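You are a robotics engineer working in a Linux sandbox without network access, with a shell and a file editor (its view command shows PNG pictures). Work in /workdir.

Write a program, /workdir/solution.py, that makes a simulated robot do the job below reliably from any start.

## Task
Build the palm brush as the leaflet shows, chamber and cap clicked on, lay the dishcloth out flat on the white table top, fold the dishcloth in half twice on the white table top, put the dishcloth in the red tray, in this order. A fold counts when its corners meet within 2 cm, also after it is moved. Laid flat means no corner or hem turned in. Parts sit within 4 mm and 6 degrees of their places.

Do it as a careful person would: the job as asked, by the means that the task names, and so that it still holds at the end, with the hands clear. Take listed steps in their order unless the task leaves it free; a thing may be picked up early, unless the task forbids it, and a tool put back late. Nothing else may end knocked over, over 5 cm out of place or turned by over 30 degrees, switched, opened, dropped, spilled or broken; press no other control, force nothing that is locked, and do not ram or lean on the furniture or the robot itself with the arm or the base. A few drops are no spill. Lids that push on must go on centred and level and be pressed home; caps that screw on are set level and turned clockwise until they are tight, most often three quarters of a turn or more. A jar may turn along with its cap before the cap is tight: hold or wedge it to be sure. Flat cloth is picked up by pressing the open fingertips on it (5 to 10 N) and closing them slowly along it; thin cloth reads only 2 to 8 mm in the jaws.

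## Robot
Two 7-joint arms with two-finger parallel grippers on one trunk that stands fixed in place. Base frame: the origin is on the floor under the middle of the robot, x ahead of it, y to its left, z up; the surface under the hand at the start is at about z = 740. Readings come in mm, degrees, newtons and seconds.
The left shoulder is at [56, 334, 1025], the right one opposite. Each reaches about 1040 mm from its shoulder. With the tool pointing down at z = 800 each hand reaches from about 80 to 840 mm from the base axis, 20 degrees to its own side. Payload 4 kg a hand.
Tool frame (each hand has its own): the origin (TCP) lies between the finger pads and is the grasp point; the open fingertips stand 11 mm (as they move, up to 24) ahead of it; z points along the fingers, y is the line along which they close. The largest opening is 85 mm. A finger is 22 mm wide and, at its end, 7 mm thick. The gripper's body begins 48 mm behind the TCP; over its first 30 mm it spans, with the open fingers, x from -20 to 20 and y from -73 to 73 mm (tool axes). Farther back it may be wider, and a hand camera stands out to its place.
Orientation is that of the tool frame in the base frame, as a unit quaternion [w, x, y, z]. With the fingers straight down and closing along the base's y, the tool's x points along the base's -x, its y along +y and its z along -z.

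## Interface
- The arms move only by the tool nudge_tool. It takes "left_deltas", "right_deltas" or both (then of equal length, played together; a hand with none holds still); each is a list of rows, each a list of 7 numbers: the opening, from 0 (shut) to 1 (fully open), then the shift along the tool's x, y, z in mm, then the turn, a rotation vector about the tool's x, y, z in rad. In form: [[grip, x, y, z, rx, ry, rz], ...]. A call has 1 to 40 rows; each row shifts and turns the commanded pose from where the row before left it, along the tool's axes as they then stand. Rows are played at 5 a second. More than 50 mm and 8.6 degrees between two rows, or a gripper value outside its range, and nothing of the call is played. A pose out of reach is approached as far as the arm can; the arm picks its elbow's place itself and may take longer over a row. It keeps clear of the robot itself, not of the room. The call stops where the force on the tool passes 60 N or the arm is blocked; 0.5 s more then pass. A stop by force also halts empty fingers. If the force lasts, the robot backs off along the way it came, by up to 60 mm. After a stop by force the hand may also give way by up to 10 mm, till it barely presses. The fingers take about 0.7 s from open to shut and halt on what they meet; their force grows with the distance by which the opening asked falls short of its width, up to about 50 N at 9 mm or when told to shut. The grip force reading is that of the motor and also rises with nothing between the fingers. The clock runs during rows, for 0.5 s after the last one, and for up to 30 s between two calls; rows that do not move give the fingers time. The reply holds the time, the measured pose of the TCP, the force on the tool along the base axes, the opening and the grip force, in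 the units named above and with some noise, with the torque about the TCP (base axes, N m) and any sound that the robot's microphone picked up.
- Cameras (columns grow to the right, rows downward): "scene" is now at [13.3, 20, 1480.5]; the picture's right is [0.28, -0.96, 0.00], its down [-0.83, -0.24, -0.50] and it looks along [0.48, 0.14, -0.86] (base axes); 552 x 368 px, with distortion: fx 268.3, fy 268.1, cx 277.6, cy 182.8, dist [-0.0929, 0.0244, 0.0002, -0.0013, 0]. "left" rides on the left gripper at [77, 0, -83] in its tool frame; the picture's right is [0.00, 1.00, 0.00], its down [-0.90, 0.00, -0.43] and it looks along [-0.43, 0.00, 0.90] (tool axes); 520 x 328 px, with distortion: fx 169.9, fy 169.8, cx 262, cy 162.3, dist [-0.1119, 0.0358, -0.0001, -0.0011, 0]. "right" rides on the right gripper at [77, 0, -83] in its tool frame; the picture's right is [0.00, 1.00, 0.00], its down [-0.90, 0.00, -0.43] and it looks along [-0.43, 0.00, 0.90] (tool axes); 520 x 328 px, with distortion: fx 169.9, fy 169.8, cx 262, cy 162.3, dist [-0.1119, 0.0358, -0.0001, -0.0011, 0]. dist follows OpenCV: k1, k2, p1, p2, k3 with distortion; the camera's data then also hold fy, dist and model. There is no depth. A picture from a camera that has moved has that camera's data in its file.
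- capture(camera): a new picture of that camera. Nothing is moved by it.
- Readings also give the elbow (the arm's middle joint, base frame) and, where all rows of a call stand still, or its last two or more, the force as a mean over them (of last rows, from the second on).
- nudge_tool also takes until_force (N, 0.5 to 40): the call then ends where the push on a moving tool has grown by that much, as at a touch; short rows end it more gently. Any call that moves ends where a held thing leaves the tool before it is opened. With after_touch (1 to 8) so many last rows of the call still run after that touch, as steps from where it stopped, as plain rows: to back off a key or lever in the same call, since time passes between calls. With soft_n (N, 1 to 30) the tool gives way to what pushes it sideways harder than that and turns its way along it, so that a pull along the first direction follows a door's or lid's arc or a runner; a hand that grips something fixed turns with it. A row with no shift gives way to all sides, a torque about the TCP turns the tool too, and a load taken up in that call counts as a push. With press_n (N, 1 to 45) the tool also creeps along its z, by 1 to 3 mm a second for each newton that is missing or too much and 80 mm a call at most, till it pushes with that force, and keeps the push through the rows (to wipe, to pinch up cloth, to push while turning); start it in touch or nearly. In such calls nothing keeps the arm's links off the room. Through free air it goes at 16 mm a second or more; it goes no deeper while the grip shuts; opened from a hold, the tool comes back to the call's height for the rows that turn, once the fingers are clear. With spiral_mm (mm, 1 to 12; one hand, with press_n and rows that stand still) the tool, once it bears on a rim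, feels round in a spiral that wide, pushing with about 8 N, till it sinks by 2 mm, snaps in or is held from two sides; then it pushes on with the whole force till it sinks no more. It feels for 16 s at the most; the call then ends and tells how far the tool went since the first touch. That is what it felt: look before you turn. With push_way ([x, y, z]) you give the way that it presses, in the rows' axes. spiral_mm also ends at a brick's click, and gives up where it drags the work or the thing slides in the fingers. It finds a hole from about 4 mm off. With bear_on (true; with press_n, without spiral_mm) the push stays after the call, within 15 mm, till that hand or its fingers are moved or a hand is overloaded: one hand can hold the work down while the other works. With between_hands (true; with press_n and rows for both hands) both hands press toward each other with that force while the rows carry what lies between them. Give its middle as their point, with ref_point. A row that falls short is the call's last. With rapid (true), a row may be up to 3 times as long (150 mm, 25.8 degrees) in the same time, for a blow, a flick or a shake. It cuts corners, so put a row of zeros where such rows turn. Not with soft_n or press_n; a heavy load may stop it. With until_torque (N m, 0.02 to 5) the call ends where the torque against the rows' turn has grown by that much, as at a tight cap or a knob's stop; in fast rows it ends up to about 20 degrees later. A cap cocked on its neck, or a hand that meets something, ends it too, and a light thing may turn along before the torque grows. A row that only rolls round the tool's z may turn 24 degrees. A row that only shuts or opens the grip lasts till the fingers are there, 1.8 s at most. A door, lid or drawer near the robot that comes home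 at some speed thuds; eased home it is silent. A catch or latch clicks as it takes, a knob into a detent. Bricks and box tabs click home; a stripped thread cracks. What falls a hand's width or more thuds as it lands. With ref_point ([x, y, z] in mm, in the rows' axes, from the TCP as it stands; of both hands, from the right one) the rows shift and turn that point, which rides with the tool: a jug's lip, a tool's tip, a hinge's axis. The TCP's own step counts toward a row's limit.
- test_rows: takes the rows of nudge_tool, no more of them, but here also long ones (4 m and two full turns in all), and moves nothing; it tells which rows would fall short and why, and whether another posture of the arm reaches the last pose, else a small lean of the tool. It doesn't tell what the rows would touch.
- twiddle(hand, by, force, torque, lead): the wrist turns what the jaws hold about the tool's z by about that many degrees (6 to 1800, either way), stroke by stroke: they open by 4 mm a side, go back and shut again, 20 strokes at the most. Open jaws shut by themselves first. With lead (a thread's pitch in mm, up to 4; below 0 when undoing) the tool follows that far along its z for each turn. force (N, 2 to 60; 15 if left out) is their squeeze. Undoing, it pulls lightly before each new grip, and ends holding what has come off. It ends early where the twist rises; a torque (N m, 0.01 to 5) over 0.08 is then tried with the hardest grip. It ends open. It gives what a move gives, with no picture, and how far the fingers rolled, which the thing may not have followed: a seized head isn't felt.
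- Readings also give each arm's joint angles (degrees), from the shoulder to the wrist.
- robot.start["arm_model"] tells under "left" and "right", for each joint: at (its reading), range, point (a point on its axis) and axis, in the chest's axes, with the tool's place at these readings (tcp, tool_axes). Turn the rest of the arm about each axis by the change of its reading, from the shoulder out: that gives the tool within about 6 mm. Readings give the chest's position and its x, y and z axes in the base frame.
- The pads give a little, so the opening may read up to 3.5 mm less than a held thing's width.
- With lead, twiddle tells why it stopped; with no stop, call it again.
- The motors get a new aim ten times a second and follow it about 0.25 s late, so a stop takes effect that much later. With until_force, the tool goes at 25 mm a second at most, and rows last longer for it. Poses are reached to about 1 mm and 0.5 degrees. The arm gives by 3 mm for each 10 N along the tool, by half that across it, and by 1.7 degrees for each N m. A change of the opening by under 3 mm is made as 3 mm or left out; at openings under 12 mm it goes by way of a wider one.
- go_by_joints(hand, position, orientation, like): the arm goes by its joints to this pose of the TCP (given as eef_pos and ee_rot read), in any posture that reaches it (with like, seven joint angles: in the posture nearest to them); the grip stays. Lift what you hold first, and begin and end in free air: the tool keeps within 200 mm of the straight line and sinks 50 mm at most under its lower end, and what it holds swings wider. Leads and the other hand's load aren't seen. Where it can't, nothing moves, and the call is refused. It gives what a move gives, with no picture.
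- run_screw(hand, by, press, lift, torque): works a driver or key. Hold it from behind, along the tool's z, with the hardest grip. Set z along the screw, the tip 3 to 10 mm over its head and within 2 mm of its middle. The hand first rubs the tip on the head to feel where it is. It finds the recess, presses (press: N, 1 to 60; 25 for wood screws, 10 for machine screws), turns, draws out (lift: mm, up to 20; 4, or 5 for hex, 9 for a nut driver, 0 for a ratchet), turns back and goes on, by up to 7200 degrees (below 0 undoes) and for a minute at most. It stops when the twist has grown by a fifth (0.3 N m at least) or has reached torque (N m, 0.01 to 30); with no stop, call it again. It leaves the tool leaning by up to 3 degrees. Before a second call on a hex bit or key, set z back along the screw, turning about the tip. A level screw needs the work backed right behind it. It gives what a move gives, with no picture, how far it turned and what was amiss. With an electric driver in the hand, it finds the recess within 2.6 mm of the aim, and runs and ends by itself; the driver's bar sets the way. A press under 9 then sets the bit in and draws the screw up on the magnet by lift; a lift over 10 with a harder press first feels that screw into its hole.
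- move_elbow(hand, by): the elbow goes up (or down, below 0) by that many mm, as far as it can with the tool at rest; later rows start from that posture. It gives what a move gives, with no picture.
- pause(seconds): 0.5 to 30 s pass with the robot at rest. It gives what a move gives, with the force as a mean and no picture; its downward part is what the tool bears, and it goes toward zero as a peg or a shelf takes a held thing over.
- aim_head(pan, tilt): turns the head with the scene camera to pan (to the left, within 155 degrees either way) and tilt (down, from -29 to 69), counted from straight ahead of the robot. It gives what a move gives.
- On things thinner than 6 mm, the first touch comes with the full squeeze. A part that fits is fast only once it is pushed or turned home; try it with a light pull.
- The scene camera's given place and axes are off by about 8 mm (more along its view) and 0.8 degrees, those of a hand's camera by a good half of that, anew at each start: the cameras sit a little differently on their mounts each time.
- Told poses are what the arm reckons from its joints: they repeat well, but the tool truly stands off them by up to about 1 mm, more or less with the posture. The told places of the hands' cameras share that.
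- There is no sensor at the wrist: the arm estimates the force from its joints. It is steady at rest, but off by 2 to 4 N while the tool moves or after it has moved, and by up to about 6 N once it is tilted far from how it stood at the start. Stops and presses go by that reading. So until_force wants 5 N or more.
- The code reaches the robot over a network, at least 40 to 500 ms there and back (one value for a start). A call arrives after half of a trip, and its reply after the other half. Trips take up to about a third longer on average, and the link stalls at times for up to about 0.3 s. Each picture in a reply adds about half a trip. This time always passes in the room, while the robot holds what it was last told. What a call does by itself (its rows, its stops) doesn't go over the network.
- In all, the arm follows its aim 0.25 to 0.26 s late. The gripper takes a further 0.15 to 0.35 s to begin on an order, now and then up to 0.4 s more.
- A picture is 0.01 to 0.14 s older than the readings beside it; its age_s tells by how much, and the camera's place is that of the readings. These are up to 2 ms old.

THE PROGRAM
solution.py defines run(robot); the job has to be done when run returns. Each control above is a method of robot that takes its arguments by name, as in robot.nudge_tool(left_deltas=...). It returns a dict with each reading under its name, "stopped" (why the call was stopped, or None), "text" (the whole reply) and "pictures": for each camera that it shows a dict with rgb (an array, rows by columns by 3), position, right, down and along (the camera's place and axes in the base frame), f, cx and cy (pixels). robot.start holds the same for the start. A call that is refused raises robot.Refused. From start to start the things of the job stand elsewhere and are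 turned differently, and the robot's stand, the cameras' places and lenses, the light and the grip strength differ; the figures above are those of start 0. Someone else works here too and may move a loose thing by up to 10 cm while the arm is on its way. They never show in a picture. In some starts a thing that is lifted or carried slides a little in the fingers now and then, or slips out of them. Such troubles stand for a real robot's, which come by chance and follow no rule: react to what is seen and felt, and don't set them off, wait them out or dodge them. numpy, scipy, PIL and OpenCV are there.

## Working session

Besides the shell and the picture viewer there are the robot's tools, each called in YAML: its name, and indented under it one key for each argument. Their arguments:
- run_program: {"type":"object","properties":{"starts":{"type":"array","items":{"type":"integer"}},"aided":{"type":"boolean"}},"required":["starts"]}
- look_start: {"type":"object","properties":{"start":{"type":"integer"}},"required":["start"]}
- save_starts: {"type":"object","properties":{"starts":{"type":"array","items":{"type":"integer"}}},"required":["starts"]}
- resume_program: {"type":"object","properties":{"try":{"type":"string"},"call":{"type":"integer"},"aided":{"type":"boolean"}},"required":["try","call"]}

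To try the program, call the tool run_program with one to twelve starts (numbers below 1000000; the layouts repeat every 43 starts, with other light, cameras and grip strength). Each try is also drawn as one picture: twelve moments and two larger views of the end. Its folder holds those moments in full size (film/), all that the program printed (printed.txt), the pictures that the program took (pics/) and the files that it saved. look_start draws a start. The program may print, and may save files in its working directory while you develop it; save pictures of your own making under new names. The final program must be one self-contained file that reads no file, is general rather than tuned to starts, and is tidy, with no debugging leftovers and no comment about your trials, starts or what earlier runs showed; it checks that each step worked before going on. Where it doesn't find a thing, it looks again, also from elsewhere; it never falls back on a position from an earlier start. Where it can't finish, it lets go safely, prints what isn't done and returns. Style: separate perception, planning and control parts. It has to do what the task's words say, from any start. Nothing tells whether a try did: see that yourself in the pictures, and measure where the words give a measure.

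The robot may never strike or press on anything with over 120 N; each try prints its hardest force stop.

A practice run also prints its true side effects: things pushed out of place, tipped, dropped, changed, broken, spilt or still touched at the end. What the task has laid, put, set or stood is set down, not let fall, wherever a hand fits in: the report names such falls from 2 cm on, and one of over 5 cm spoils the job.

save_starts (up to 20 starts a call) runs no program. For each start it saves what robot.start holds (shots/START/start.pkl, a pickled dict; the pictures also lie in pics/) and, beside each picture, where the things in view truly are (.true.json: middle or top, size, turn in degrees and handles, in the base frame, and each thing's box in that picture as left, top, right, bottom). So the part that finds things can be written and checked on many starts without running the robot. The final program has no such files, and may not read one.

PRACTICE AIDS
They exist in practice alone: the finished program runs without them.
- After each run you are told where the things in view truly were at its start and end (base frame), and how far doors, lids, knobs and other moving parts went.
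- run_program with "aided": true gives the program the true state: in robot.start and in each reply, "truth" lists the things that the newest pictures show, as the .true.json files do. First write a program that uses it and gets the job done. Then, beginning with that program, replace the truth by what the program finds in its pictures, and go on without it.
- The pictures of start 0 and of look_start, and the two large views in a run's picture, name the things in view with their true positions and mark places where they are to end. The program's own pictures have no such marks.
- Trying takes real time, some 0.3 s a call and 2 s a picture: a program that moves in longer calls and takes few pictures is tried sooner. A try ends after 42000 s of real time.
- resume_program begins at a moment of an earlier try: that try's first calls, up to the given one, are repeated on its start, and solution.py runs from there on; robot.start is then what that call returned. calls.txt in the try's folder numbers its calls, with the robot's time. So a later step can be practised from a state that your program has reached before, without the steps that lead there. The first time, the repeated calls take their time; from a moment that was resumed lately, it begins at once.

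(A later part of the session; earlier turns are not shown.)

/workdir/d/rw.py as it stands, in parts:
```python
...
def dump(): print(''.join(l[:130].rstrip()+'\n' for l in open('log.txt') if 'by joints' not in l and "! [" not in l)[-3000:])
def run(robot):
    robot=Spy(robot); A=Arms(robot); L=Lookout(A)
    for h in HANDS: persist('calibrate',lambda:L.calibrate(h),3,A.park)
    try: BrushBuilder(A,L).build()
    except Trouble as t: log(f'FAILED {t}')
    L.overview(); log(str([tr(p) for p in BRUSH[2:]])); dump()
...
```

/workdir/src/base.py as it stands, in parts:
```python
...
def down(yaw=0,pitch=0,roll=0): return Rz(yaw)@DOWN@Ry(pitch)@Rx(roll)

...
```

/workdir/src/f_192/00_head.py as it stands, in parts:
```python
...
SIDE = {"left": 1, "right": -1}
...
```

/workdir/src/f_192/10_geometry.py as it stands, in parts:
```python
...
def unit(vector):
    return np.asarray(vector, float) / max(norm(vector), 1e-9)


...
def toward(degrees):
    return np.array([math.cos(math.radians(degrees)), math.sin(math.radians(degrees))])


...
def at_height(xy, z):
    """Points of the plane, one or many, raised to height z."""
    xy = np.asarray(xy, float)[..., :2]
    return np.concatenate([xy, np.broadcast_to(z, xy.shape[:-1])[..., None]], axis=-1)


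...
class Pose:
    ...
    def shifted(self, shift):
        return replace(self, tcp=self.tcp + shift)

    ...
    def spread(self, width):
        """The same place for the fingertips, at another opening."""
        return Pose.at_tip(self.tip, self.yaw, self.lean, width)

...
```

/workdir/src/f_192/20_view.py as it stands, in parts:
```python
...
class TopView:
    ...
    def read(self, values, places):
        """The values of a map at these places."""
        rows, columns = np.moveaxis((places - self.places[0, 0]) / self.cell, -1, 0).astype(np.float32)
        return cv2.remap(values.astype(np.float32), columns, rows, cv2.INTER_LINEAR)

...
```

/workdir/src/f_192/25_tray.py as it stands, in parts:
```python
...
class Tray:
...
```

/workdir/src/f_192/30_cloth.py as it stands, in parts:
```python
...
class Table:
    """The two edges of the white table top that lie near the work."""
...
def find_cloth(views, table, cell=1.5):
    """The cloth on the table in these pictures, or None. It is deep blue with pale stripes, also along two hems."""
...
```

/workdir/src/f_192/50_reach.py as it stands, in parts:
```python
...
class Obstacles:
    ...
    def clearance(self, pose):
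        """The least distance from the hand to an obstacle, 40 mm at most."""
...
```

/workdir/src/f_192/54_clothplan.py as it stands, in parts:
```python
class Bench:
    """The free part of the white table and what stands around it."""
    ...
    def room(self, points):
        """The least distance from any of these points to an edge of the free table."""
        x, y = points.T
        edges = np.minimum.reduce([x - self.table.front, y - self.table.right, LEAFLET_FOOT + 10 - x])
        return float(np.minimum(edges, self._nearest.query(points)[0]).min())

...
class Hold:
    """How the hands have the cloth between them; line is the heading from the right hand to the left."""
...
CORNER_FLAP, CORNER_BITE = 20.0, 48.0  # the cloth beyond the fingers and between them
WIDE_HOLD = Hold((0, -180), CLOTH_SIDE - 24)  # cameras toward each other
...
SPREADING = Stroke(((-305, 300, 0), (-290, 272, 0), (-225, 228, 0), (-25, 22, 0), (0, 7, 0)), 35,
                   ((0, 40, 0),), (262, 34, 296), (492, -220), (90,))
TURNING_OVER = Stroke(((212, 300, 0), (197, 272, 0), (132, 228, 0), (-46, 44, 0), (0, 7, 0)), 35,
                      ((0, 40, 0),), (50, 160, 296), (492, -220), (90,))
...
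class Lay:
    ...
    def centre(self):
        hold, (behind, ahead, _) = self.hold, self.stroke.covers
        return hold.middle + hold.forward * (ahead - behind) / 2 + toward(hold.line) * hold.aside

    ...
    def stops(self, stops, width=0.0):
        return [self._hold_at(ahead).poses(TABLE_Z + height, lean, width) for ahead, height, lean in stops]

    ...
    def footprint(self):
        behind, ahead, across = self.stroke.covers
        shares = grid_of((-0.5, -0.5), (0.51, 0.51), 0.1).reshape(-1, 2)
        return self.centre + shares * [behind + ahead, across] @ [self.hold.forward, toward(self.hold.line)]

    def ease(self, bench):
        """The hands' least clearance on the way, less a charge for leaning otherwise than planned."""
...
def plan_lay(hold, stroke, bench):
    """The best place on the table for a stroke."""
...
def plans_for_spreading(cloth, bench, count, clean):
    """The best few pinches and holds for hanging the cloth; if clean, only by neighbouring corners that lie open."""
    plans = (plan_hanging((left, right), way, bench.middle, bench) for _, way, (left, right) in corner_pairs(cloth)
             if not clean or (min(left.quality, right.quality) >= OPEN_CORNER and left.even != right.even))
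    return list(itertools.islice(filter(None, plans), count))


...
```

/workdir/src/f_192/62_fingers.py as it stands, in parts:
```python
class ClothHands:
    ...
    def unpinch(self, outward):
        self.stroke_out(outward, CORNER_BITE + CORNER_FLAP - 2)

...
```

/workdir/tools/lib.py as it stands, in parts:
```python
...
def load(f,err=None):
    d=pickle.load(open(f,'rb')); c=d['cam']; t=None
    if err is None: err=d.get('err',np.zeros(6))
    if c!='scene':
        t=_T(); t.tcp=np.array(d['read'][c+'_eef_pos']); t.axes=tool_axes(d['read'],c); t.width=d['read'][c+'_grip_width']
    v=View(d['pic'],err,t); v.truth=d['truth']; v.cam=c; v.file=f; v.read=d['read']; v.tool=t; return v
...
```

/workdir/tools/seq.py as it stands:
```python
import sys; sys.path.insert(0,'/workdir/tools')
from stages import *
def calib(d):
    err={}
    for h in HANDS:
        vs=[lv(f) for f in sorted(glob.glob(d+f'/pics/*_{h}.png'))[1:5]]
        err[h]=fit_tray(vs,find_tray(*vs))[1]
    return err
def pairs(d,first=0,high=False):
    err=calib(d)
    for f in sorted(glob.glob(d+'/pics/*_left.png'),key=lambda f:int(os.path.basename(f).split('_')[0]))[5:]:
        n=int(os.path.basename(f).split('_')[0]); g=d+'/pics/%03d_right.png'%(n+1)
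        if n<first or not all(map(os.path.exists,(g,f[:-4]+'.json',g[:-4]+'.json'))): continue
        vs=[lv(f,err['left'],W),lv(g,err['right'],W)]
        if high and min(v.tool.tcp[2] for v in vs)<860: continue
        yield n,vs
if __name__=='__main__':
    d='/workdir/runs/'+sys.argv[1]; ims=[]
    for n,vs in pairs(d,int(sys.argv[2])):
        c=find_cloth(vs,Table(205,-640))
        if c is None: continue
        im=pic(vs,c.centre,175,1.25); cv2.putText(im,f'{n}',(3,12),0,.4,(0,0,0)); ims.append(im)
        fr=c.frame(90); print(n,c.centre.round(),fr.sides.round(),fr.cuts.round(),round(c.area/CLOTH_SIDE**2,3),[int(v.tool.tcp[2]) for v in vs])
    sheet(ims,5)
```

```bash
cd /workdir; cat tools/bench.py; cat tools/stages.py | head -30; ls shots | wc -l; ls shots/0 shots/0/pics; python - <<'E'
import json
print(open('/workdir/shots/0/pics/000_scene.true.json').read()[:2500])
E
cat f/50_reach.py; sed -n 1,122p f/10_geometry.py
```

```text
import sys; sys.path.insert(0,'/workdir/tools')
from seq import *
d='/workdir/runs/'+sys.argv[1]; tx,ty,x,y,yaw,bx,by=map(float,sys.argv[2:]); err=calib(d); err['scene']=np.zeros(6)
t=None
for n,vs in pairs(d):
    t=refine_table(vs,Table(tx-400,ty-695)); print(n,t); break
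pickle.dump({'table':vars(t),'tray':{'centre':np.array([x,y]),'yaw':yaw},'brush':np.array([bx,by]),'err':err},open(d+'/bench.pkl','wb'))
import sys,json,os; sys.path.insert(0,'/workdir/tools')
from lib import *
from lib import _T
CAM=np.array([[0,1,0],[-0.9041,0,-0.4274],[-0.4274,0,0.9041]]).T
def lv(f,err=np.zeros(6),width=85):
    p=json.load(open(f[:-4]+'.json')); p['rgb']=cv2.imread(f)[:,:,::-1]
    t=_T(); A=np.array([p['right'],p['down'],p['along']]).T; t.axes=A@CAM.T; t.tcp=np.array(p['position'])-t.axes@CAMERA_ON_TOOL; t.width=width
    v=View(p,err,t); v.tool=t; return v
def pic(vs,c,r,cell):
    g=grid_of(c-r,c+r,cell)[::-1,::-1]; acc=0; ws=0
    for v in vs:
        px=v.project(at_height(g,742.)); w=v.shows(px)*np.exp(-np.linalg.norm(g-v.position[:2],axis=-1)/15)+1e-30
        acc=acc+v.sample(px)*w[...,None]; ws=ws+w
    return np.ascontiguousarray(np.clip(acc/ws[...,None],0,255).astype(np.uint8))
W=survey_poses(np.array([400,-300.]),872)['left'].width
def stages(d):
    err={}
    for h in HANDS:
        vs=[lv(f) for f in sorted(glob.glob(d+f'/pics/*_{h}.png'))[1:5]]
        err[h]=fit_tray(vs,find_tray(*vs))[1]
    got={}
    for f in sorted(glob.glob(d+'/pics/*_left.png'),key=lambda f:int(os.path.basename(f).split('_')[0]))[5:]:
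        n=int(os.path.basename(f).split('_')[0]); g=d+'/pics/%03d_right.png'%(n+1)
        if not os.path.exists(g) or not os.path.exists(f[:-4]+'.json') or not os.path.exists(g[:-4]+'.json'): continue
        vs=[lv(f,err['left'],W),lv(g,err['right'],W)]
        if min(v.tool.tcp[2] for v in vs)<860: continue
        c=find_cloth(vs,Table(205,-640))
        if c is None or not c.whole: continue
        fr=c.frame(90); a=c.area/CLOTH_SIDE**2
        k='flat' if a>0.9 else 'half' if fr.fits((132,165),(235,315),25) and 'flat' in got else 'quarter' if fr.fits((118,180),(100,180),30) and 'half' in got else None
90
shots/0:
pics
start.pkl

shots/0/pics:
000_left.json
000_left.png
000_left.true.json
000_right.json
000_right.png
000_right.true.json
000_scene.json
000_scene.png
000_scene.true.json
{"time_s": 0.0, "things": [{"name": "drip dish", "centre": [632.0, 100.0, 756.0], "size": [76.0, 76.0, 33.0], "yaw": -81.0, "tilt": 0, "foot_top_z": [740.0, 773.0], "box": [293, 125, 316, 147]}, {"name": "drain grid", "centre": [664.0, 226.0, 748.0], "size": [55.0, 55.0, 16.0], "yaw": 148.0, "tilt": 0, "foot_top_z": [740.0, 756.0], "box": [265, 117, 280, 131]}, {"name": "bristle head", "centre": [649.0, 331.0, 758.0], "size": [54.0, 54.0, 36.0], "yaw": 83.0, "tilt": 0, "foot_top_z": [740.0, 776.0], "box": [236, 111, 251, 127]}, {"name": "soap chamber", "centre": [654.0, -25.0, 759.0], "size": [48.0, 48.0, 38.0], "yaw": 49.0, "tilt": 0, "foot_top_z": [740.0, 778.0], "box": [332, 129, 348, 147]}, {"name": "push cap", "centre": [566.0, 310.0, 750.0], "size": [34.0, 34.0, 20.0], "yaw": -161.0, "tilt": 0, "foot_top_z": [740.0, 760.0], "box": [237, 133, 247, 143]}, {"name": "dishcloth", "centre": [612.0, -258.0, 759.0], "corners": [[517.0, -240.0, 770.0], [626.0, -347.0, 756.0], [721.0, -338.0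, 741.0], [642.0, -118.0, 741.0]], "top_z": 801.0, "own_corners": [[576.0, -238.0, 741.0], [589.0, -326.0, 741.0], [721.0, -338.0, 741.0], [642.0, -118.0, 741.0]], "lies_open": 0.34, "box": [365, 139, 433, 185]}, {"name": "white table top", "top": [660.0, 200.0, 740.0], "size": [1380.0, 790.0], "yaw": 90.0}, {"name": "set tray", "top": [409.0, 113.0, 744.0], "size": [200.0, 190.0], "yaw": -95.0}, {"name": "rose soap", "centre": [420.0, 365.0, 749.0], "size": [52.0, 34.0, 18.0], "yaw": -95.0, "tilt": 0, "foot_top_z": [740.0, 758.0], "box": [202, 161, 220, 176]}, {"name": "sandal soap", "centre": [505.0, 365.0, 749.0], "size": [52.0, 34.0, 18.0], "yaw": -81.0, "tilt": 0, "foot_top_z": [740.0, 758.0], "box": [212, 142, 229, 154]}, {"name": "sampler box right side", "centre": [472.0, 464.0, 741.0], "moves": "turns", "axis": [-1.0, 0.0, 0.0], "pivot": [472.0, 489.0, 741.0], "now": -0.0, "shut_open": [90.0, 0.0], "box": [178, 136, 205, 167]}, {"name": "red tray", "centre": [409.0, 113.0, 754.0], "size": [210.0, 200.0, 28.0], "yaw": -95.0, "tilt": 0, "foot_top_z": [740.0, 768.0], "box": [240, 153, 324, 227]}, {"name": "sampler box right front ear", "centre": [382.0, 464.0, 741.0], "handles": [[359.0, 468.0, 741.0]], "moves": "turns", "axis": [0.0, 1.0, 0.0], "pivot": [411.0, 463.0, 741.0], "now": -0.0, "shut_open": [90.0, 0.0], "box": [170, 163, 190, 180]}, {"name": "sampler box right back ear", "centre": [561.0, 464.0, 741.0], "handles": [[582.0, 468.0, 741.0]], "moves": "turns",
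# ======================================================================================
# Planning
# ======================================================================================

def within_reach(hand, pose):
    distance = norm(pose.wrist - SHOULDER[hand])
    return WRIST_RANGE[0] <= distance <= WRIST_RANGE[1]


def reaching(hand, pose, along=None):
    """The pose, leant about the fingertips as little as reach demands.

    It leans either way along the given line, or else along the line to the hand's shoulder.
    """
    along = unit(SHOULDER[hand][:2] - pose.tcp[:2]) if along is None else along
    tip = pose.tip
    for angle in sorted(range(-60, 61), key=abs):
        leant = Pose.at_tip(tip, pose.yaw, pose.lean + along * angle, pose.width)
        if within_reach(hand, leant) and norm(leant.lean) < 70:
            return leant
    raise Trouble(f"the {hand} hand cannot reach there")


def tip_edge(pitch):
    """The shift that puts the lowest ends of pitched fingertips where their middles were."""
    return at_height(-unit(pitch) * min(6.0, 1.5 * norm(pitch)), 0.2 * norm(pitch))


def usable_yaws(hand, place, step=15):
    """The yaws that the hand's wrist can take at a place."""
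    bearing = heading(np.asarray(place)[:2] - SHOULDER[hand][:2])
    return [bearing + SIDE[hand] * turn for turn in range(15, 321, step)]


def nearer_hand(place):
    return min(HANDS, key=lambda hand: norm(place[:2] - SHOULDER[hand][:2]))


def parked(hand):
    """Out to the side, where the hand hides nothing from the head's camera."""
    return Pose.at_tip([390, SIDE[hand] * 600, 1030], SIDE[hand] * 150, width=FULL_OPEN)


def camera_above(hand, place, tip_z, yaw, width):
    """The pose that holds the hand's camera straight above a place."""
    pose = Pose.at_tip(at_height(place + toward(yaw) * CAMERA_ON_TOOL[0], tip_z), yaw, width=width)
    for _ in range(3):
        pose = reaching(hand, Pose.at_tip(pose.tip, yaw, width=width))
        pose = pose.shifted(at_height(place - (pose.tcp + pose.axes @ CAMERA_ON_TOOL)[:2], 0.0))
    return reaching(hand, pose)


def hand_spheres(pose):
    """Spheres that cover the hand: their centres and radii."""
    half, tip = pose.width / 2, finger_reach(pose.width)
    spheres = [[*CAMERA_ON_TOOL + [0, 0, -12], 32], [0, 0, -100, 42], [0, 0, -160, 46], [0, 0, -60, 24]]
    for side in (-1, 1):
        spheres += [[x, side * (half + 4), tip - 5, 5] for x in (-6, 6)]
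        spheres += [[0, side * (half + 5), tip - 22, 11], [0, side * (half + 15), tip - 45, 14],
                    [0, side * (48 + 0.26 * half), -52, 16]]
    spheres = np.array(spheres, float)
    return pose.tcp + spheres[:, :3] @ pose.axes.T, spheres[:, 3]


def gap_between(poses):
    """The least distance between the two hands."""
    (here, radii), (there, others) = map(hand_spheres, poses.values())
    return float((np.linalg.norm(here[:, None] - there, axis=-1) - radii[:, None] - others).min())


class Obstacles:
    """Upright columns (x, y, top), and the leaflets, which lean back behind whatever is farthest."""

    def __init__(self, columns, target):
        columns = np.asarray(columns, float).reshape(-1, 3)
        self.columns = columns[np.linalg.norm(columns[:, :2] - target, axis=1) < 330]
        self.leaflet_foot = max(LEAFLET_FOOT, target[0] + 45)

    def clearance(self, pose):
        """The least distance from the hand to an obstacle, 40 mm at most."""
        centres, radii = hand_spheres(pose)
        behind = self.leaflet_foot + LEAFLET_SLOPE * (centres[:, 2] - TABLE_Z) - centres[:, 0]
        gaps = behind / math.hypot(1, LEAFLET_SLOPE)
        if len(self.columns):
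            offsets = centres[:, None] - self.columns
            offsets[..., 2] = np.maximum(offsets[..., 2], 0)
            gaps = np.minimum(gaps, np.linalg.norm(offsets, axis=-1).min(axis=1))
        return min(40.0, float((gaps - radii).min()))


def plan_view(hand, place, tip_z, yaw, width, obstacles):
    """A clear pose for looking straight down at a place, with about this yaw if possible."""
    poses = [camera_above(hand, place, tip_z, other, width) for other in [yaw, *usable_yaws(hand, place, 30)]]
    poses = [pose for pose in poses if 5 < wrist_turn(hand, pose.tcp, pose.yaw) < 330]
    return max(poses, key=lambda pose: min(obstacles.clearance(pose), 15)
               - 0.02 * abs(pose.yaw - yaw) - 0.4 * norm(pose.lean))
# ======================================================================================
# Geometry
# ======================================================================================

POINTING_DOWN = np.diag([-1.0, 1.0, -1.0])


def norm(vector):
    return float(np.linalg.norm(vector))


def unit(vector):
    return np.asarray(vector, float) / max(norm(vector), 1e-9)


def heading(vector):
    return math.degrees(math.atan2(vector[1], vector[0]))


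def toward(degrees):
    return np.array([math.cos(math.radians(degrees)), math.sin(math.radians(degrees))])


def left_of(vector):
    return np.array([-vector[1], vector[0]])


def wrap(degrees, period=360.0):
    return (degrees + period / 2) % period - period / 2


def at_height(xy, z):
    """Points of the plane, one or many, raised to height z."""
    xy = np.asarray(xy, float)[..., :2]
    return np.concatenate([xy, np.broadcast_to(z, xy.shape[:-1])[..., None]], axis=-1)


def grid_of(low, high, cell):
    """Evenly spaced points of a rectangle, x along the rows."""
    return np.stack(np.meshgrid(np.arange(low[0], high[0], cell), np.arange(low[1], high[1], cell),
                                indexing="ij"), axis=-1).astype(float)


def turning(rotation_vector):
    return cv2.Rodrigues(np.radians(np.asarray(rotation_vector, float)))[0]


def finger_reach(width):
    """How far the fingertips stand ahead of the TCP at this opening."""
    return math.sqrt(57.15 ** 2 - (width / 2 - 5.8) ** 2) - 33.05


@dataclass(frozen=True)
class Pose:
    """A hand's place and opening.

    The hand is turned by yaw about the vertical (not wrapped, since the wrist cannot spin
    freely; at 0 its camera is on the robot's side), then its wrist leans along the
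    horizontal vector lean, whose length is the angle.
    """

    tcp: np.ndarray
    yaw: float
    lean: np.ndarray = field(default_factory=lambda: np.zeros(2))
    width: float = 0.0

    @cached_property
    def axes(self):
        return turning([*left_of(self.lean), 0]) @ turning([0, 0, self.yaw]) @ POINTING_DOWN

    @property
    def tip(self):
        return self.tcp + self.axes[:, 2] * finger_reach(self.width)

    @property
    def wrist(self):
        return self.tcp - self.axes[:, 2] * WRIST_TO_TCP

    @staticmethod
    def at_tip(tip, yaw, lean=(0, 0), width=0.0):
        """The pose whose fingertips are centred on tip."""
        pose = Pose(np.asarray(tip, float), yaw, np.asarray(lean, float), width)
        return pose.shifted(-pose.axes[:, 2] * finger_reach(width))

    def shifted(self, shift):
        return replace(self, tcp=self.tcp + shift)

    def raised(self, rise):
        return self.shifted([0, 0, rise])

    def tip_at(self, z):
        return self.raised(z - self.tip[2])

    def opened(self, width):
        """The same place for the TCP, at another opening."""
        return replace(self, width=width)

    def spread(self, width):
        """The same place for the fingertips, at another opening."""
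        return Pose.at_tip(self.tip, self.yaw, self.lean, width)

    def blend(self, other, share):
        def mix(a, b):
            return a + (b - a) * share
        return Pose(mix(self.tcp, other.tcp), mix(self.yaw, other.yaw),
                    mix(self.lean, other.lean), mix(self.width, other.width))


def wrist_turn(hand, place, yaw):
    """How far this yaw winds the wrist from its stop: from 0 to about 345 degrees."""
    return SIDE[hand] * (yaw - heading(np.asarray(place)[:2] - SHOULDER[hand][:2]))


def unwound(hand, place, yaw):
    """The value of this yaw that the hand's wrist can take at this place."""
    turn = wrist_turn(hand, place, yaw)
    return yaw + SIDE[hand] * ((turn + 10) % 360 - 10 - turn)


def tool_axes(reading, hand):
    w, x, y, z = reading[hand + "_ee_rot"]
    return Rotation.from_quat([x, y, z, w]).as_matrix()
```

```bash
cd /workdir && cat > tools/unpinch.py <<'E'
import sys; sys.path.insert(0,'/workdir/tools')
from seq import *
def bench_of(s):
    T={t['name']:t for t in json.load(open(f'/workdir/shots/{s}/pics/000_scene.true.json'))['things']}
    top=T['white table top']['top']; tr=T['red tray']
    return Bench(Table(top[0]-400,top[1]-695),Tray(np.array(tr['centre'][:2]),tr['yaw']),np.array(T['drip dish']['centre'][:2]))
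def layouts():
    got={}
    for s in sorted(map(int,filter(str.isdigit,os.listdir('/workdir/shots')))): got.setdefault(s%43,s)
    return dict(sorted(got.items()))
def opened(lay):
    stop=lay.stops([lay.stroke.down[-1]])[0]; L=CORNER_BITE+CORNER_FLAP-2
    return {h:p.shifted(at_height(unit(lay.hold.forward+toward(lay.hold.line)*SIDE[h])*L/2,-7.)).spread(L) for h,p in stop.items()}
if __name__=='__main__':
    L=layouts(); print(len(L), L[1100%43])
    b=bench_of(L[1100%43]); print(b.table,b.tray)
    b=Bench(b.table,Tray(np.array([329.,60.])-[0,6],b.tray.yaw),b.columns[-1,:2])
    for n,vs in pairs('/workdir/runs/192_start1100',250):
        if n not in (289,325,358,399,425,473,523,553): continue
        c=find_cloth(vs,Table(205,-640))
        for clean in (True,False):
            pl=plans_for_spreading(c,b,1,clean)
            if pl:
                pin,hold=pl[0]; lay=plan_lay(hold,SPREADING,b)
                print(n,clean,'way',hold.way,'aside',hold.aside,'span',hold.span,np.round(hold.turns),lay.centre,'pinch',round(b.clearance(pin)),'ease',round(lay.ease(b)),
                      'opened',round(b.clearance(opened(lay))),round(b.clearance(opened(replace(lay,hold=replace(lay.hold,span=WIDE_HOLD.span))))))
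                break
E
python tools/unpinch.py
```

```text
43 25
Table(front=210.0, right=-545.0) Tray(centre=array([336.,  57.]), yaw=-86.0)
289 False way 1 aside 0.0 span 207.14928214375047 [ -45. -135.] [ 492. -235.] pinch 23 ease 12 opened 14 -8
325 False way -1 aside 0.0 span 222.0929677185334 [  45. -225.] [ 492. -235.] pinch 40 ease 12 opened 33 30
358 False way -1 aside 0.0 span 229.50146624258196 [  45. -225.] [ 492. -235.] pinch 40 ease 12 opened 33 30
399 False way -1 aside 24.0 span 230 [  45. -225.] [ 492. -235.] pinch 40 ease 12 opened 33 33
425 True way 1 aside -24.0 span 230 [ -45. -135.] [ 492. -235.] pinch 15 ease 12 opened -5 16
473 False way 1 aside -24.0 span 230 [ -45. -135.] [ 492. -235.] pinch 12 ease 12 opened -5 16
523 False way 1 aside -24.0 span 230 [ -45. -135.] [ 492. -235.] pinch 14 ease 12 opened -5 16
553 True way 1 aside 24.0 span 230 [ -45. -135.] [ 492. -235.] pinch 15 ease 12 opened 25 8
```

```bash
cd /workdir && cat > tools/unpinch2.py <<'E'
import sys,time; sys.path.insert(0,'/workdir/tools')
from unpinch import *
def sweep(lay,b):
    lay=replace(lay,hold=replace(lay.hold,span=250.))
    stop=lay.stops([lay.stroke.down[-1]])[0]; L=CORNER_BITE+CORNER_FLAP-2
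    return min(b.clearance({h:p.shifted(at_height(unit(lay.hold.forward+toward(lay.hold.line)*SIDE[h])*w/2,-7.)).spread(w) for h,p in stop.items()}) for w in np.linspace(0,L,23))
rows={}
def one(k_s):
    k,s=k_s; b=bench_of(s); out=[]; t=time.process_time()
    for stroke in (SPREADING,TURNING_OVER):
        for way,turns in ((-1,(45,-225)),(1,(-45,-135))):
            for aside in (-24.,24.):
                hold=Hold(turns,230,np.array([500,-250.]),way=way,aside=aside)
                lay=plan_lay(hold,stroke,b); out.append((int(lay.centre[0]),int(lay.centre[1]),round(sweep(lay,b)),round(b.room(lay.footprint()))))
    return k,out,b.middle,(time.process_time()-t)/8
if __name__=='__main__':
    from multiprocessing import Pool
    with Pool(4) as p: R=p.map(one,layouts().items())
    pickle.dump(R,open(sys.argv[1],'wb'))
    for k,out,m,t in R: print('%2d'%k,' | '.join('%d %d %3d r%2d'%o for o in out),m,round(t,2))
E
nproc; python tools/unpinch2.py v/old.pkl; grep -n "def press" -A32 f/60_control.py
```

```text
2
188:    def press(self, hands, force, widths, shifts=None):
189-        """Push along the fingers with this force while they go through these openings.
190-
191-        With shifts, each hand slides that far over the table from the fourth row on.
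192-        """
193-        rows = {}
194-        for hand in hands:
195-            step = self.pose(hand).axes.T @ at_height(shifts[hand], 0.0) / (len(widths) - 3) if shifts else np.zeros(3)
196-            rows[hand + "_deltas"] = [[float(width) / FULL_OPEN, *(step * (row >= 3)).tolist(), 0, 0, 0]
197-                                      for row, width in enumerate(widths)]
198-        self.call("nudge_tool", **rows, press_n=force)
199-        self.asked_width.update({hand: float(widths[-1]) for hand in hands})
200-
201:    def press_along(self, way, force):
202-        """Push along the fingers with this force, then follow a way that starts where the hands are."""
203-        steps = [way[0]] * 7 + way
204-        self.call("nudge_tool", **self._rows(steps), press_n=force)
205-
206:    def press_down(self, hand, force, rows, shift=(0, 0)):
207-        """Push straight down, however the hand leans, while shifting it a little."""
208-        axes = self.pose(hand).axes
209-        step = axes.T @ at_height(shift, 0.0) / 3
210-        grip = self.asked_width[hand] / FULL_OPEN
211-        deltas = [[grip, *(step * (row < 3)).tolist(), 0, 0, 0] for row in range(rows)]
212-        self.call("nudge_tool", **{hand + "_deltas": deltas}, press_n=force, push_way=(-axes[2]).tolist())
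213-
214-    def push_until_snap(self, hand):
215-        """Push down harder and harder, making up for the arm's outward give, then ease off."""
216-        give = unit(self.pose(hand).tcp[:2] - SHOULDER[hand][:2]) * 0.13
217-        snaps, pushed = self.snaps, 0.0
218-        for force in (8, 18, 27, 36, 45):
219-            if self.snaps == snaps:
220-                self.press_down(hand, force, 7, -give * (force - pushed))
221-                pushed = force
222-        if self.snaps == snaps and not self.reading["stopped"]:
223-            self.move({hand: self.pose(hand).raised(-3)}, step=1.0)
224-        self.move({hand: self.pose(hand).shifted(at_height(give * pushed, 0.3 * pushed + 2))}, step=4.0)multiprocessing.pool.RemoteTraceback: 
"""
Traceback (most recent call last):
  File "/workdir/tools/unpinch2.py", line 9, in one
    k,s=k_s; b=bench_of(s); out=[]; t=time.process_time()
               ~~~~~~~~^^^
  File "/workdir/tools/unpinch.py", line 5, in bench_of
    top=T['white table top']['top']; tr=T['red tray']
                                        ~^^^^^^^^^^^^
KeyError: 'red tray'
"""

The above exception was the direct cause of the following exception:

Traceback (most recent call last):
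  File "/workdir/tools/unpinch2.py", line 18, in <module>
    with Pool(4) as p: R=p.map(one,layouts().items())
                         ~~~~~^^^^^^^^^^^^^^^^^^^^^^^
KeyError: 'red tray'
```

```bash
cd /workdir && python - <<'E'
s=open('tools/unpinch.py').read()
s=s.replace("""T={t['name']:t for t in json.load(open(f'/workdir/shots/{s}/pics/000_scene.true.json'))['things']}""","""T={t['name']:t for f in glob.glob(f'/workdir/shots/{s}/pics/*.true.json') for t in json.load(open(f))['things']}""")
s=s.replace("tr=T['red tray']","tr=T.get('red tray') or T['set tray']; tr.setdefault('centre',tr.get('top'))")
open('tools/unpinch.py','w').write(s)
E
sed -i 's/Pool(4)/Pool(2)/' tools/unpinch2.py; python tools/unpinch2.py v/old.pkl 2>&1 | tail -50
```

```text
 0 492 -220  33 r70 | 492 -220  33 r70 | 492 -220  20 r70 | 492 -220  40 r70 | 492 -220   8 r72 | 492 -220  40 r72 | 492 -220   8 r72 | 492 -220  40 r72 [ 492. -220.] 0.03
 1 492 -235  16 r34 | 492 -235  33 r34 | 492 -235  10 r34 | 492 -235  40 r34 | 492 -235   7 r33 | 492 -235  37 r33 | 492 -235  -8 r33 | 492 -235  33 r33 [ 492. -235.] 0.03
 2 492 -220  33 r34 | 492 -220  33 r34 | 492 -220  12 r34 | 492 -220  40 r34 | 492 -220  -7 r47 | 492 -220  31 r47 | 492 -220 -10 r47 | 492 -220  31 r47 [ 492. -220.] 0.02
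 3 492 -265  15 r44 | 492 -265  33 r44 | 492 -265  -9 r44 | 492 -265  21 r44 | 492 -250   8 r34 | 492 -250  40 r34 | 492 -250   8 r34 | 492 -250  39 r34 [ 492. -265.] 0.03
 4 492 -310   4 r46 | 492 -310  33 r46 | 492 -310  40 r46 | 492 -310  40 r46 | 492 -295  36 r31 | 492 -295  40 r31 | 492 -295   5 r31 | 492 -295  40 r31 [ 492. -310.] 0.03
 5 492 -220  33 r70 | 492 -220  33 r70 | 492 -220  40 r70 | 492 -220  40 r70 | 492 -220  40 r77 | 492 -220  35 r77 | 492 -220  40 r77 | 492 -220  35 r77 [ 492. -220.] 0.03
 6 492 -220  33 r34 | 492 -220  33 r34 | 492 -220  17 r34 | 492 -220  40 r34 | 492 -220  10 r65 | 492 -220  40 r65 | 492 -220  10 r65 | 492 -220  40 r65 [ 492. -220.] 0.03
 7 492 -280  30 r33 | 492 -280  33 r33 | 492 -280  27 r33 | 492 -280  40 r33 | 492 -295  -1 r46 | 492 -295  34 r46 | 492 -295  -6 r46 | 492 -295  37 r46 [ 492. -280.] 0.03
 8 492 -220  33 r49 | 492 -220  33 r49 | 492 -220  -5 r49 | 492 -220  36 r49 | 492 -220  24 r50 | 492 -220  40 r50 | 492 -220  40 r50 | 492 -220  40 r50 [ 492. -220.] 0.02
 9 492 -265 -12 r39 | 492 -265  29 r39 | 492 -265  40 r39 | 492 -265  40 r39 | 492 -265  40 r41 | 492 -265  40 r41 | 492 -265  35 r41 | 492 -265  40 r41 [ 492. -265.] 0.02
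10 492 -280  33 r44 | 492 -280  33 r44 | 492 -280  -9 r44 | 492 -280  29 r44 | 492 -280  19 r44 | 492 -280  40 r44 | 492 -280  18 r44 | 492 -280  40 r44 [ 492. -280.] 0.02
11 492 -325  33 r45 | 492 -325  30 r45 | 492 -325  40 r45 | 492 -325  40 r45 | 492 -325 -14 r45 | 492 -325  23 r45 | 492 -325 -15 r45 | 492 -325  20 r45 [ 492. -325.] 0.03
12 492 -220  33 r46 | 492 -220  33 r46 | 492 -220 -10 r46 | 492 -220  23 r46 | 492 -220  20 r51 | 492 -220  40 r51 | 492 -220  28 r51 | 492 -220  40 r51 [ 492. -220.] 0.03
13 492 -280  -6 r34 | 492 -280  14 r34 | 492 -280  -4 r34 | 492 -280  36 r34 | 492 -280  -9 r45 | 492 -280  26 r45 | 492 -280  -9 r45 | 492 -280  27 r45 [ 492. -280.] 0.03
14 492 -280  11 r36 | 492 -280  33 r36 | 492 -280  40 r36 | 492 -280  40 r36 | 492 -280  24 r35 | 492 -280  40 r35 | 492 -280  -3 r35 | 492 -280  37 r35 [ 492. -280.] 0.02
15 492 -250  12 r31 | 492 -250  33 r31 | 492 -250  18 r31 | 492 -250  40 r31 | 492 -265  22 r46 | 492 -265  40 r46 | 492 -265   3 r46 | 492 -265  40 r46 [ 492. -250.] 0.03
16 492 -220  33 r70 | 492 -220  33 r70 | 492 -220  21 r70 | 492 -220  40 r70 | 492 -220  36 r93 | 492 -220  40 r93 | 492 -220  34 r93 | 492 -220  40 r93 [ 492. -220.] 0.02
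17 492 -220  33 r34 | 492 -220  33 r34 | 492 -220  38 r34 | 492 -220  40 r34 | 492 -220  40 r77 | 492 -220  40 r77 | 492 -220  40 r77 | 492 -220  40 r77 [ 492. -220.] 0.02
18 492 -295  33 r40 | 492 -295  33 r40 | 492 -295 -10 r40 | 492 -295  20 r40 | 492 -295   5 r41 | 492 -295  38 r41 | 492 -295  24 r41 | 492 -295  35 r41 [ 492. -295.] 0.03
19 492 -280  -7 r41 | 492 -280  28 r41 | 492 -280  40 r41 | 492 -280  40 r41 | 492 -280  40 r41 | 492 -280  40 r41 | 492 -280  28 r41 | 492 -280  40 r41 [ 492. -280.] 0.03
20 492 -265  33 r43 | 492 -265  33 r43 | 492 -265  -7 r43 | 492 -265  33 r43 | 492 -265   5 r43 | 492 -265  40 r43 | 492 -265   5 r43 | 492 -265  40 r43 [ 492. -265.] 0.03
21 492 -220  33 r59 | 492 -220  33 r59 | 492 -220  24 r59 | 492 -220  40 r59 | 492 -220  40 r62 | 492 -220  40 r62 | 492 -220  40 r62 | 492 -220  40 r62 [ 492. -220.] 0.02
22 492 -340  33 r37 | 492 -340  15 r37 | 492 -340  11 r37 | 492 -340  40 r37 | 492 -340 -10 r35 | 492 -340  15 r35 | 492 -340   3 r35 | 492 -340  13 r35 [ 492. -340.] 0.03
23 492 -310  11 r44 | 492 -310  33 r44 | 492 -310  -9 r44 | 492 -310  27 r44 | 492 -310  -9 r44 | 492 -310  24 r44 | 492 -310  -6 r44 | 492 -310  22 r44 [ 492. -310.] 0.03
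24 492 -265  -7 r45 | 492 -265  33 r45 | 492 -265  14 r45 | 492 -265  40 r45 | 492 -265  -5 r44 | 492 -265  30 r44 | 492 -265   8 r44 | 492 -265  28 r44 [ 492. -265.] 0.03
25 492 -235  26 r39 | 492 -235  33 r39 | 492 -235 -10 r39 | 492 -235  18 r39 | 492 -235  17 r42 | 492 -235  40 r42 | 492 -235  36 r42 | 492 -235  40 r42 [ 492. -235.] 0.03
26 492 -370  33 r44 | 492 -370  33 r44 | 492 -370  -3 r44 | 492 -370  38 r44 | 492 -370  -8 r44 | 492 -370  24 r44 | 492 -370 -10 r44 | 492 -370  17 r44 [ 492. -370.] 0.03
27 492 -310  33 r37 | 492 -310  33 r37 | 492 -310 -10 r37 | 492 -310  11 r37 | 492 -295  14 r38 | 492 -295  40 r38 | 492 -295  13 r38 | 492 -295  40 r38 [ 492. -310.] 0.03
28 492 -310  -3 r56 | 492 -295  19 r41 | 492 -295  16 r41 | 492 -295  40 r41 | 492 -280  36 r38 | 492 -280  40 r38 | 492 -280  40 r38 | 492 -280  40 r38 [ 492. -295.] 0.03
29 492 -220  33 r70 | 492 -220  33 r70 | 492 -220  15 r70 | 492 -220  40 r70 | 492 -220  40 r70 | 492 -220  40 r70 | 492 -220  40 r70 | 492 -220  40 r70 [ 492. -220.] 0.02
30 492 -280   0 r59 | 492 -265  24 r44 | 492 -265  40 r44 | 492 -265  40 r44 | 492 -250  40 r41 | 492 -250  40 r41 | 492 -250  40 r41 | 492 -250  40 r41 [ 492. -265.] 0.03
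31 492 -250  33 r41 | 492 -250  33 r41 | 492 -250  -9 r41 | 492 -250  32 r41 | 492 -250 -10 r41 | 492 -250  21 r41 | 492 -250  -9 r41 | 492 -250  21 r41 [ 492. -250.] 0.03
32 492 -220  33 r70 | 492 -220  33 r70 | 492 -220  40 r70 | 492 -220  40 r70 | 492 -220  40 r77 | 492 -220  40 r77 | 492 -220  40 r77 | 492 -220  40 r77 [ 492. -220.] 0.02
33 492 -235  33 r46 | 492 -235  33 r46 | 492 -235   4 r46 | 492 -235  40 r46 | 492 -235  -8 r46 | 492 -235  25 r46 | 492 -235  -8 r46 | 492 -235  25 r46 [ 492. -235.] 0.02
34 492 -265  33 r42 | 492 -265  33 r42 | 492 -265  -9 r42 | 492 -265  17 r42 | 492 -250   7 r40 | 492 -250  40 r40 | 492 -250   7 r40 | 492 -250  40 r40 [ 492. -265.] 0.03
35 492 -280 -14 r51 | 492 -265   7 r37 | 492 -265  -1 r37 | 492 -265  40 r37 | 492 -265 -10 r36 | 492 -265  21 r36 | 492 -265   6 r36 | 492 -265  19 r36 [ 492. -265.] 0.03
36 492 -280  33 r35 | 492 -280  33 r35 | 492 -280 -10 r35 | 492 -280  19 r35 | 492 -280  12 r35 | 492 -280  40 r35 | 492 -280  39 r35 | 492 -280  40 r35 [ 492. -280.] 0.03
37 492 -280  -5 r52 | 492 -265  18 r37 | 492 -265  16 r37 | 492 -265  40 r37 | 492 -250  -9 r35 | 492 -250  27 r35 | 492 -250   2 r35 | 492 -250  25 r35 [ 492. -265.] 0.02
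38 492 -310 -10 r59 | 492 -295  17 r44 | 492 -295  19 r44 | 492 -295  40 r44 | 492 -265  -6 r38 | 492 -265  34 r38 | 492 -265   3 r38 | 492 -265  33 r38 [ 492. -295.] 0.03
39 492 -235  33 r33 | 492 -235  33 r33 | 492 -235 -10 r33 | 492 -235  14 r33 | 492 -235   7 r34 | 492 -235  40 r34 | 492 -235  32 r34 | 492 -235  38 r34 [ 492. -235.] 0.03
40 492 -295  33 r40 | 492 -295  33 r40 | 492 -295   6 r40 | 492 -295  40 r40 | 492 -295  21 r40 | 492 -295  40 r40 | 492 -295  40 r40 | 492 -295  40 r40 [ 492. -295.] 0.03
41 492 -310  33 r42 | 492 -310  33 r42 | 492 -310   5 r42 | 492 -310  40 r42 | 492 -310   1 r43 | 492 -310  35 r43 | 492 -310  16 r43 | 492 -310  30 r43 [ 492. -310.] 0.03
42 492 -325  33 r44 | 492 -325  33 r44 | 492 -325 -10 r44 | 492 -325  22 r44 | 492 -310  -7 r31 | 492 -310  27 r31 | 492 -310  15 r31 | 492 -310  22 r31 [ 492. -325.] 0.03
```

```bash
cd /workdir && python - <<'E'
import glob,re,os,collections
R=collections.defaultdict(list)
for d in glob.glob('runs/*_start1[01][0-9][0-9]'):
    m=re.match(r'runs/(\d+)_start(\d+)$',d); r,s=int(m[1]),int(m[2])
    if r not in (159,160,167,168,170,171,181,182,184,185,186,187,192): continue
    if os.path.exists(d+'/calls.txt'): R[s%43].append((s,len(open(d+'/calls.txt').readlines())))
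for k in sorted(R): print(k,sorted(R[k]))
E
cat tools/ed.py; sed -n 1,46p f/00_head.py
```

```text
0 [(1032, 335), (1075, 300)]
1 [(1033, 321), (1076, 343)]
2 [(1034, 333), (1077, 291)]
3 [(1035, 353), (1078, 320)]
4 [(1036, 320), (1079, 434)]
5 [(1037, 339), (1080, 323)]
6 [(1038, 297), (1081, 32), (1081, 354)]
7 [(1039, 335), (1082, 327)]
8 [(1040, 298), (1083, 314)]
9 [(1041, 509), (1084, 327)]
10 [(1042, 303), (1085, 300)]
11 [(1000, 317), (1043, 309), (1086, 305)]
12 [(1001, 310), (1044, 293), (1087, 315)]
13 [(1002, 365), (1045, 331), (1088, 195), (1088, 334)]
14 [(1003, 317), (1046, 297), (1089, 310)]
15 [(1004, 300), (1047, 305), (1090, 295)]
16 [(1005, 296), (1048, 294), (1091, 311)]
17 [(1006, 317), (1049, 307), (1092, 333)]
18 [(1007, 340), (1050, 303), (1093, 325)]
19 [(1008, 316), (1051, 293), (1094, 309)]
20 [(1009, 317), (1052, 290), (1095, 300)]
21 [(1010, 305), (1053, 323), (1096, 290)]
22 [(1011, 305), (1054, 312), (1097, 306)]
23 [(1012, 292), (1055, 304), (1098, 318)]
24 [(1013, 318), (1056, 58), (1099, 312)]
25 [(1014, 303), (1057, 331), (1100, 609)]
26 [(1015, 321), (1058, 310), (1101, 304)]
27 [(1016, 318), (1059, 307), (1102, 301)]
28 [(1017, 309), (1060, 311), (1103, 295)]
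29 [(1018, 302), (1061, 314), (1104, 302)]
30 [(1019, 305), (1062, 326), (1105, 317)]
31 [(1020, 316), (1063, 304)]
32 [(1021, 338), (1064, 332)]
33 [(1022, 323), (1065, 319)]
34 [(1023, 308), (1066, 324)]
35 [(1024, 350), (1067, 297)]
36 [(1025, 328), (1068, 298)]
37 [(1026, 282), (1069, 314)]
38 [(1027, 342), (1070, 316)]
39 [(1028, 308), (1071, 294)]
40 [(1029, 304), (1072, 305)]
41 [(1030, 367), (1073, 303)]
42 [(1031, 307), (1074, 304)]
def sub(f,a,b,n=1):
    f='/workdir/'+f; s=open(f).read(); assert a in s,(f,a); open(f,'w').write(s.replace(a,b,n))
def between(f,a,b,new):
    """replace from the start of a up to (not including) b"""
    f='/workdir/'+f; s=open(f).read(); i=s.index(a); j=s.index(b,i+1) if b else len(s); open(f,'w').write(s[:i]+new+s[j:])
"""Build the palm brush, lay the dishcloth flat, fold it twice and put it in the tray.

The file has five parts: geometry, perception (pictures to measurements), planning
(measurements to poses), control (poses to robot calls) and the job that joins them.
Lengths are in mm, angles in degrees, forces in N; places are in the base frame.
"""
import itertools
import math
from contextlib import suppress
from dataclasses import dataclass, field, replace
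from functools import cached_property, partial

import cv2
import numpy as np
from scipy.ndimage import gaussian_filter1d
from scipy.optimize import least_squares
from scipy.spatial import cKDTree
from scipy.spatial.transform import Rotation

HANDS = ("left", "right")
OTHER = {"left": "right", "right": "left"}
SIDE = {"left": 1, "right": -1}
SHOULDER = {"left": np.array([60.0, 330.0, 1025.0]), "right": np.array([60.0, -330.0, 1025.0])}
WRIST_TO_TCP = 309.5
WRIST_RANGE = (264.0, 722.0)  # usable distances from shoulder to wrist
CAMERA_ON_TOOL = np.array([77.0, 0.0, -83.0])
FULL_OPEN = 85.0
CRUISE_Z = 890.0  # fingertips at this height pass over everything on the table
TABLE_Z = 740.0
WORK_AREA = ((260.0, -520.0), (840.0, 520.0))

TRAY_SIZE = (210.0, 200.0)
TRAY_RIM_Z = TABLE_Z + 28
FOLDED_TOP_Z = TABLE_Z + 11  # of the cloth in the tray
CLOTH_SIDE = 296.0
ONE_PLY = 0.7  # the least that the jaws read on cloth
ALL_PLIES = {1: 1.4, 2: 2.9}  # and on all its layers, by the number of folds
HELD_PLIES = {1: 1.2, 2: 2.5}  # likewise once they have been pressed for a while
STRIPE_PITCH = CLOTH_SIDE / 6
STRIPE_WIDTH = STRIPE_PITCH / 4
LEAFLET_FOOT = 700.0  # leaflets may stand anywhere beyond this x
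LEAFLET_SLOPE = 0.5  # how far a leaflet leans back for each mm of its height


class Trouble(Exception):
    """A step did not go as planned."""
```

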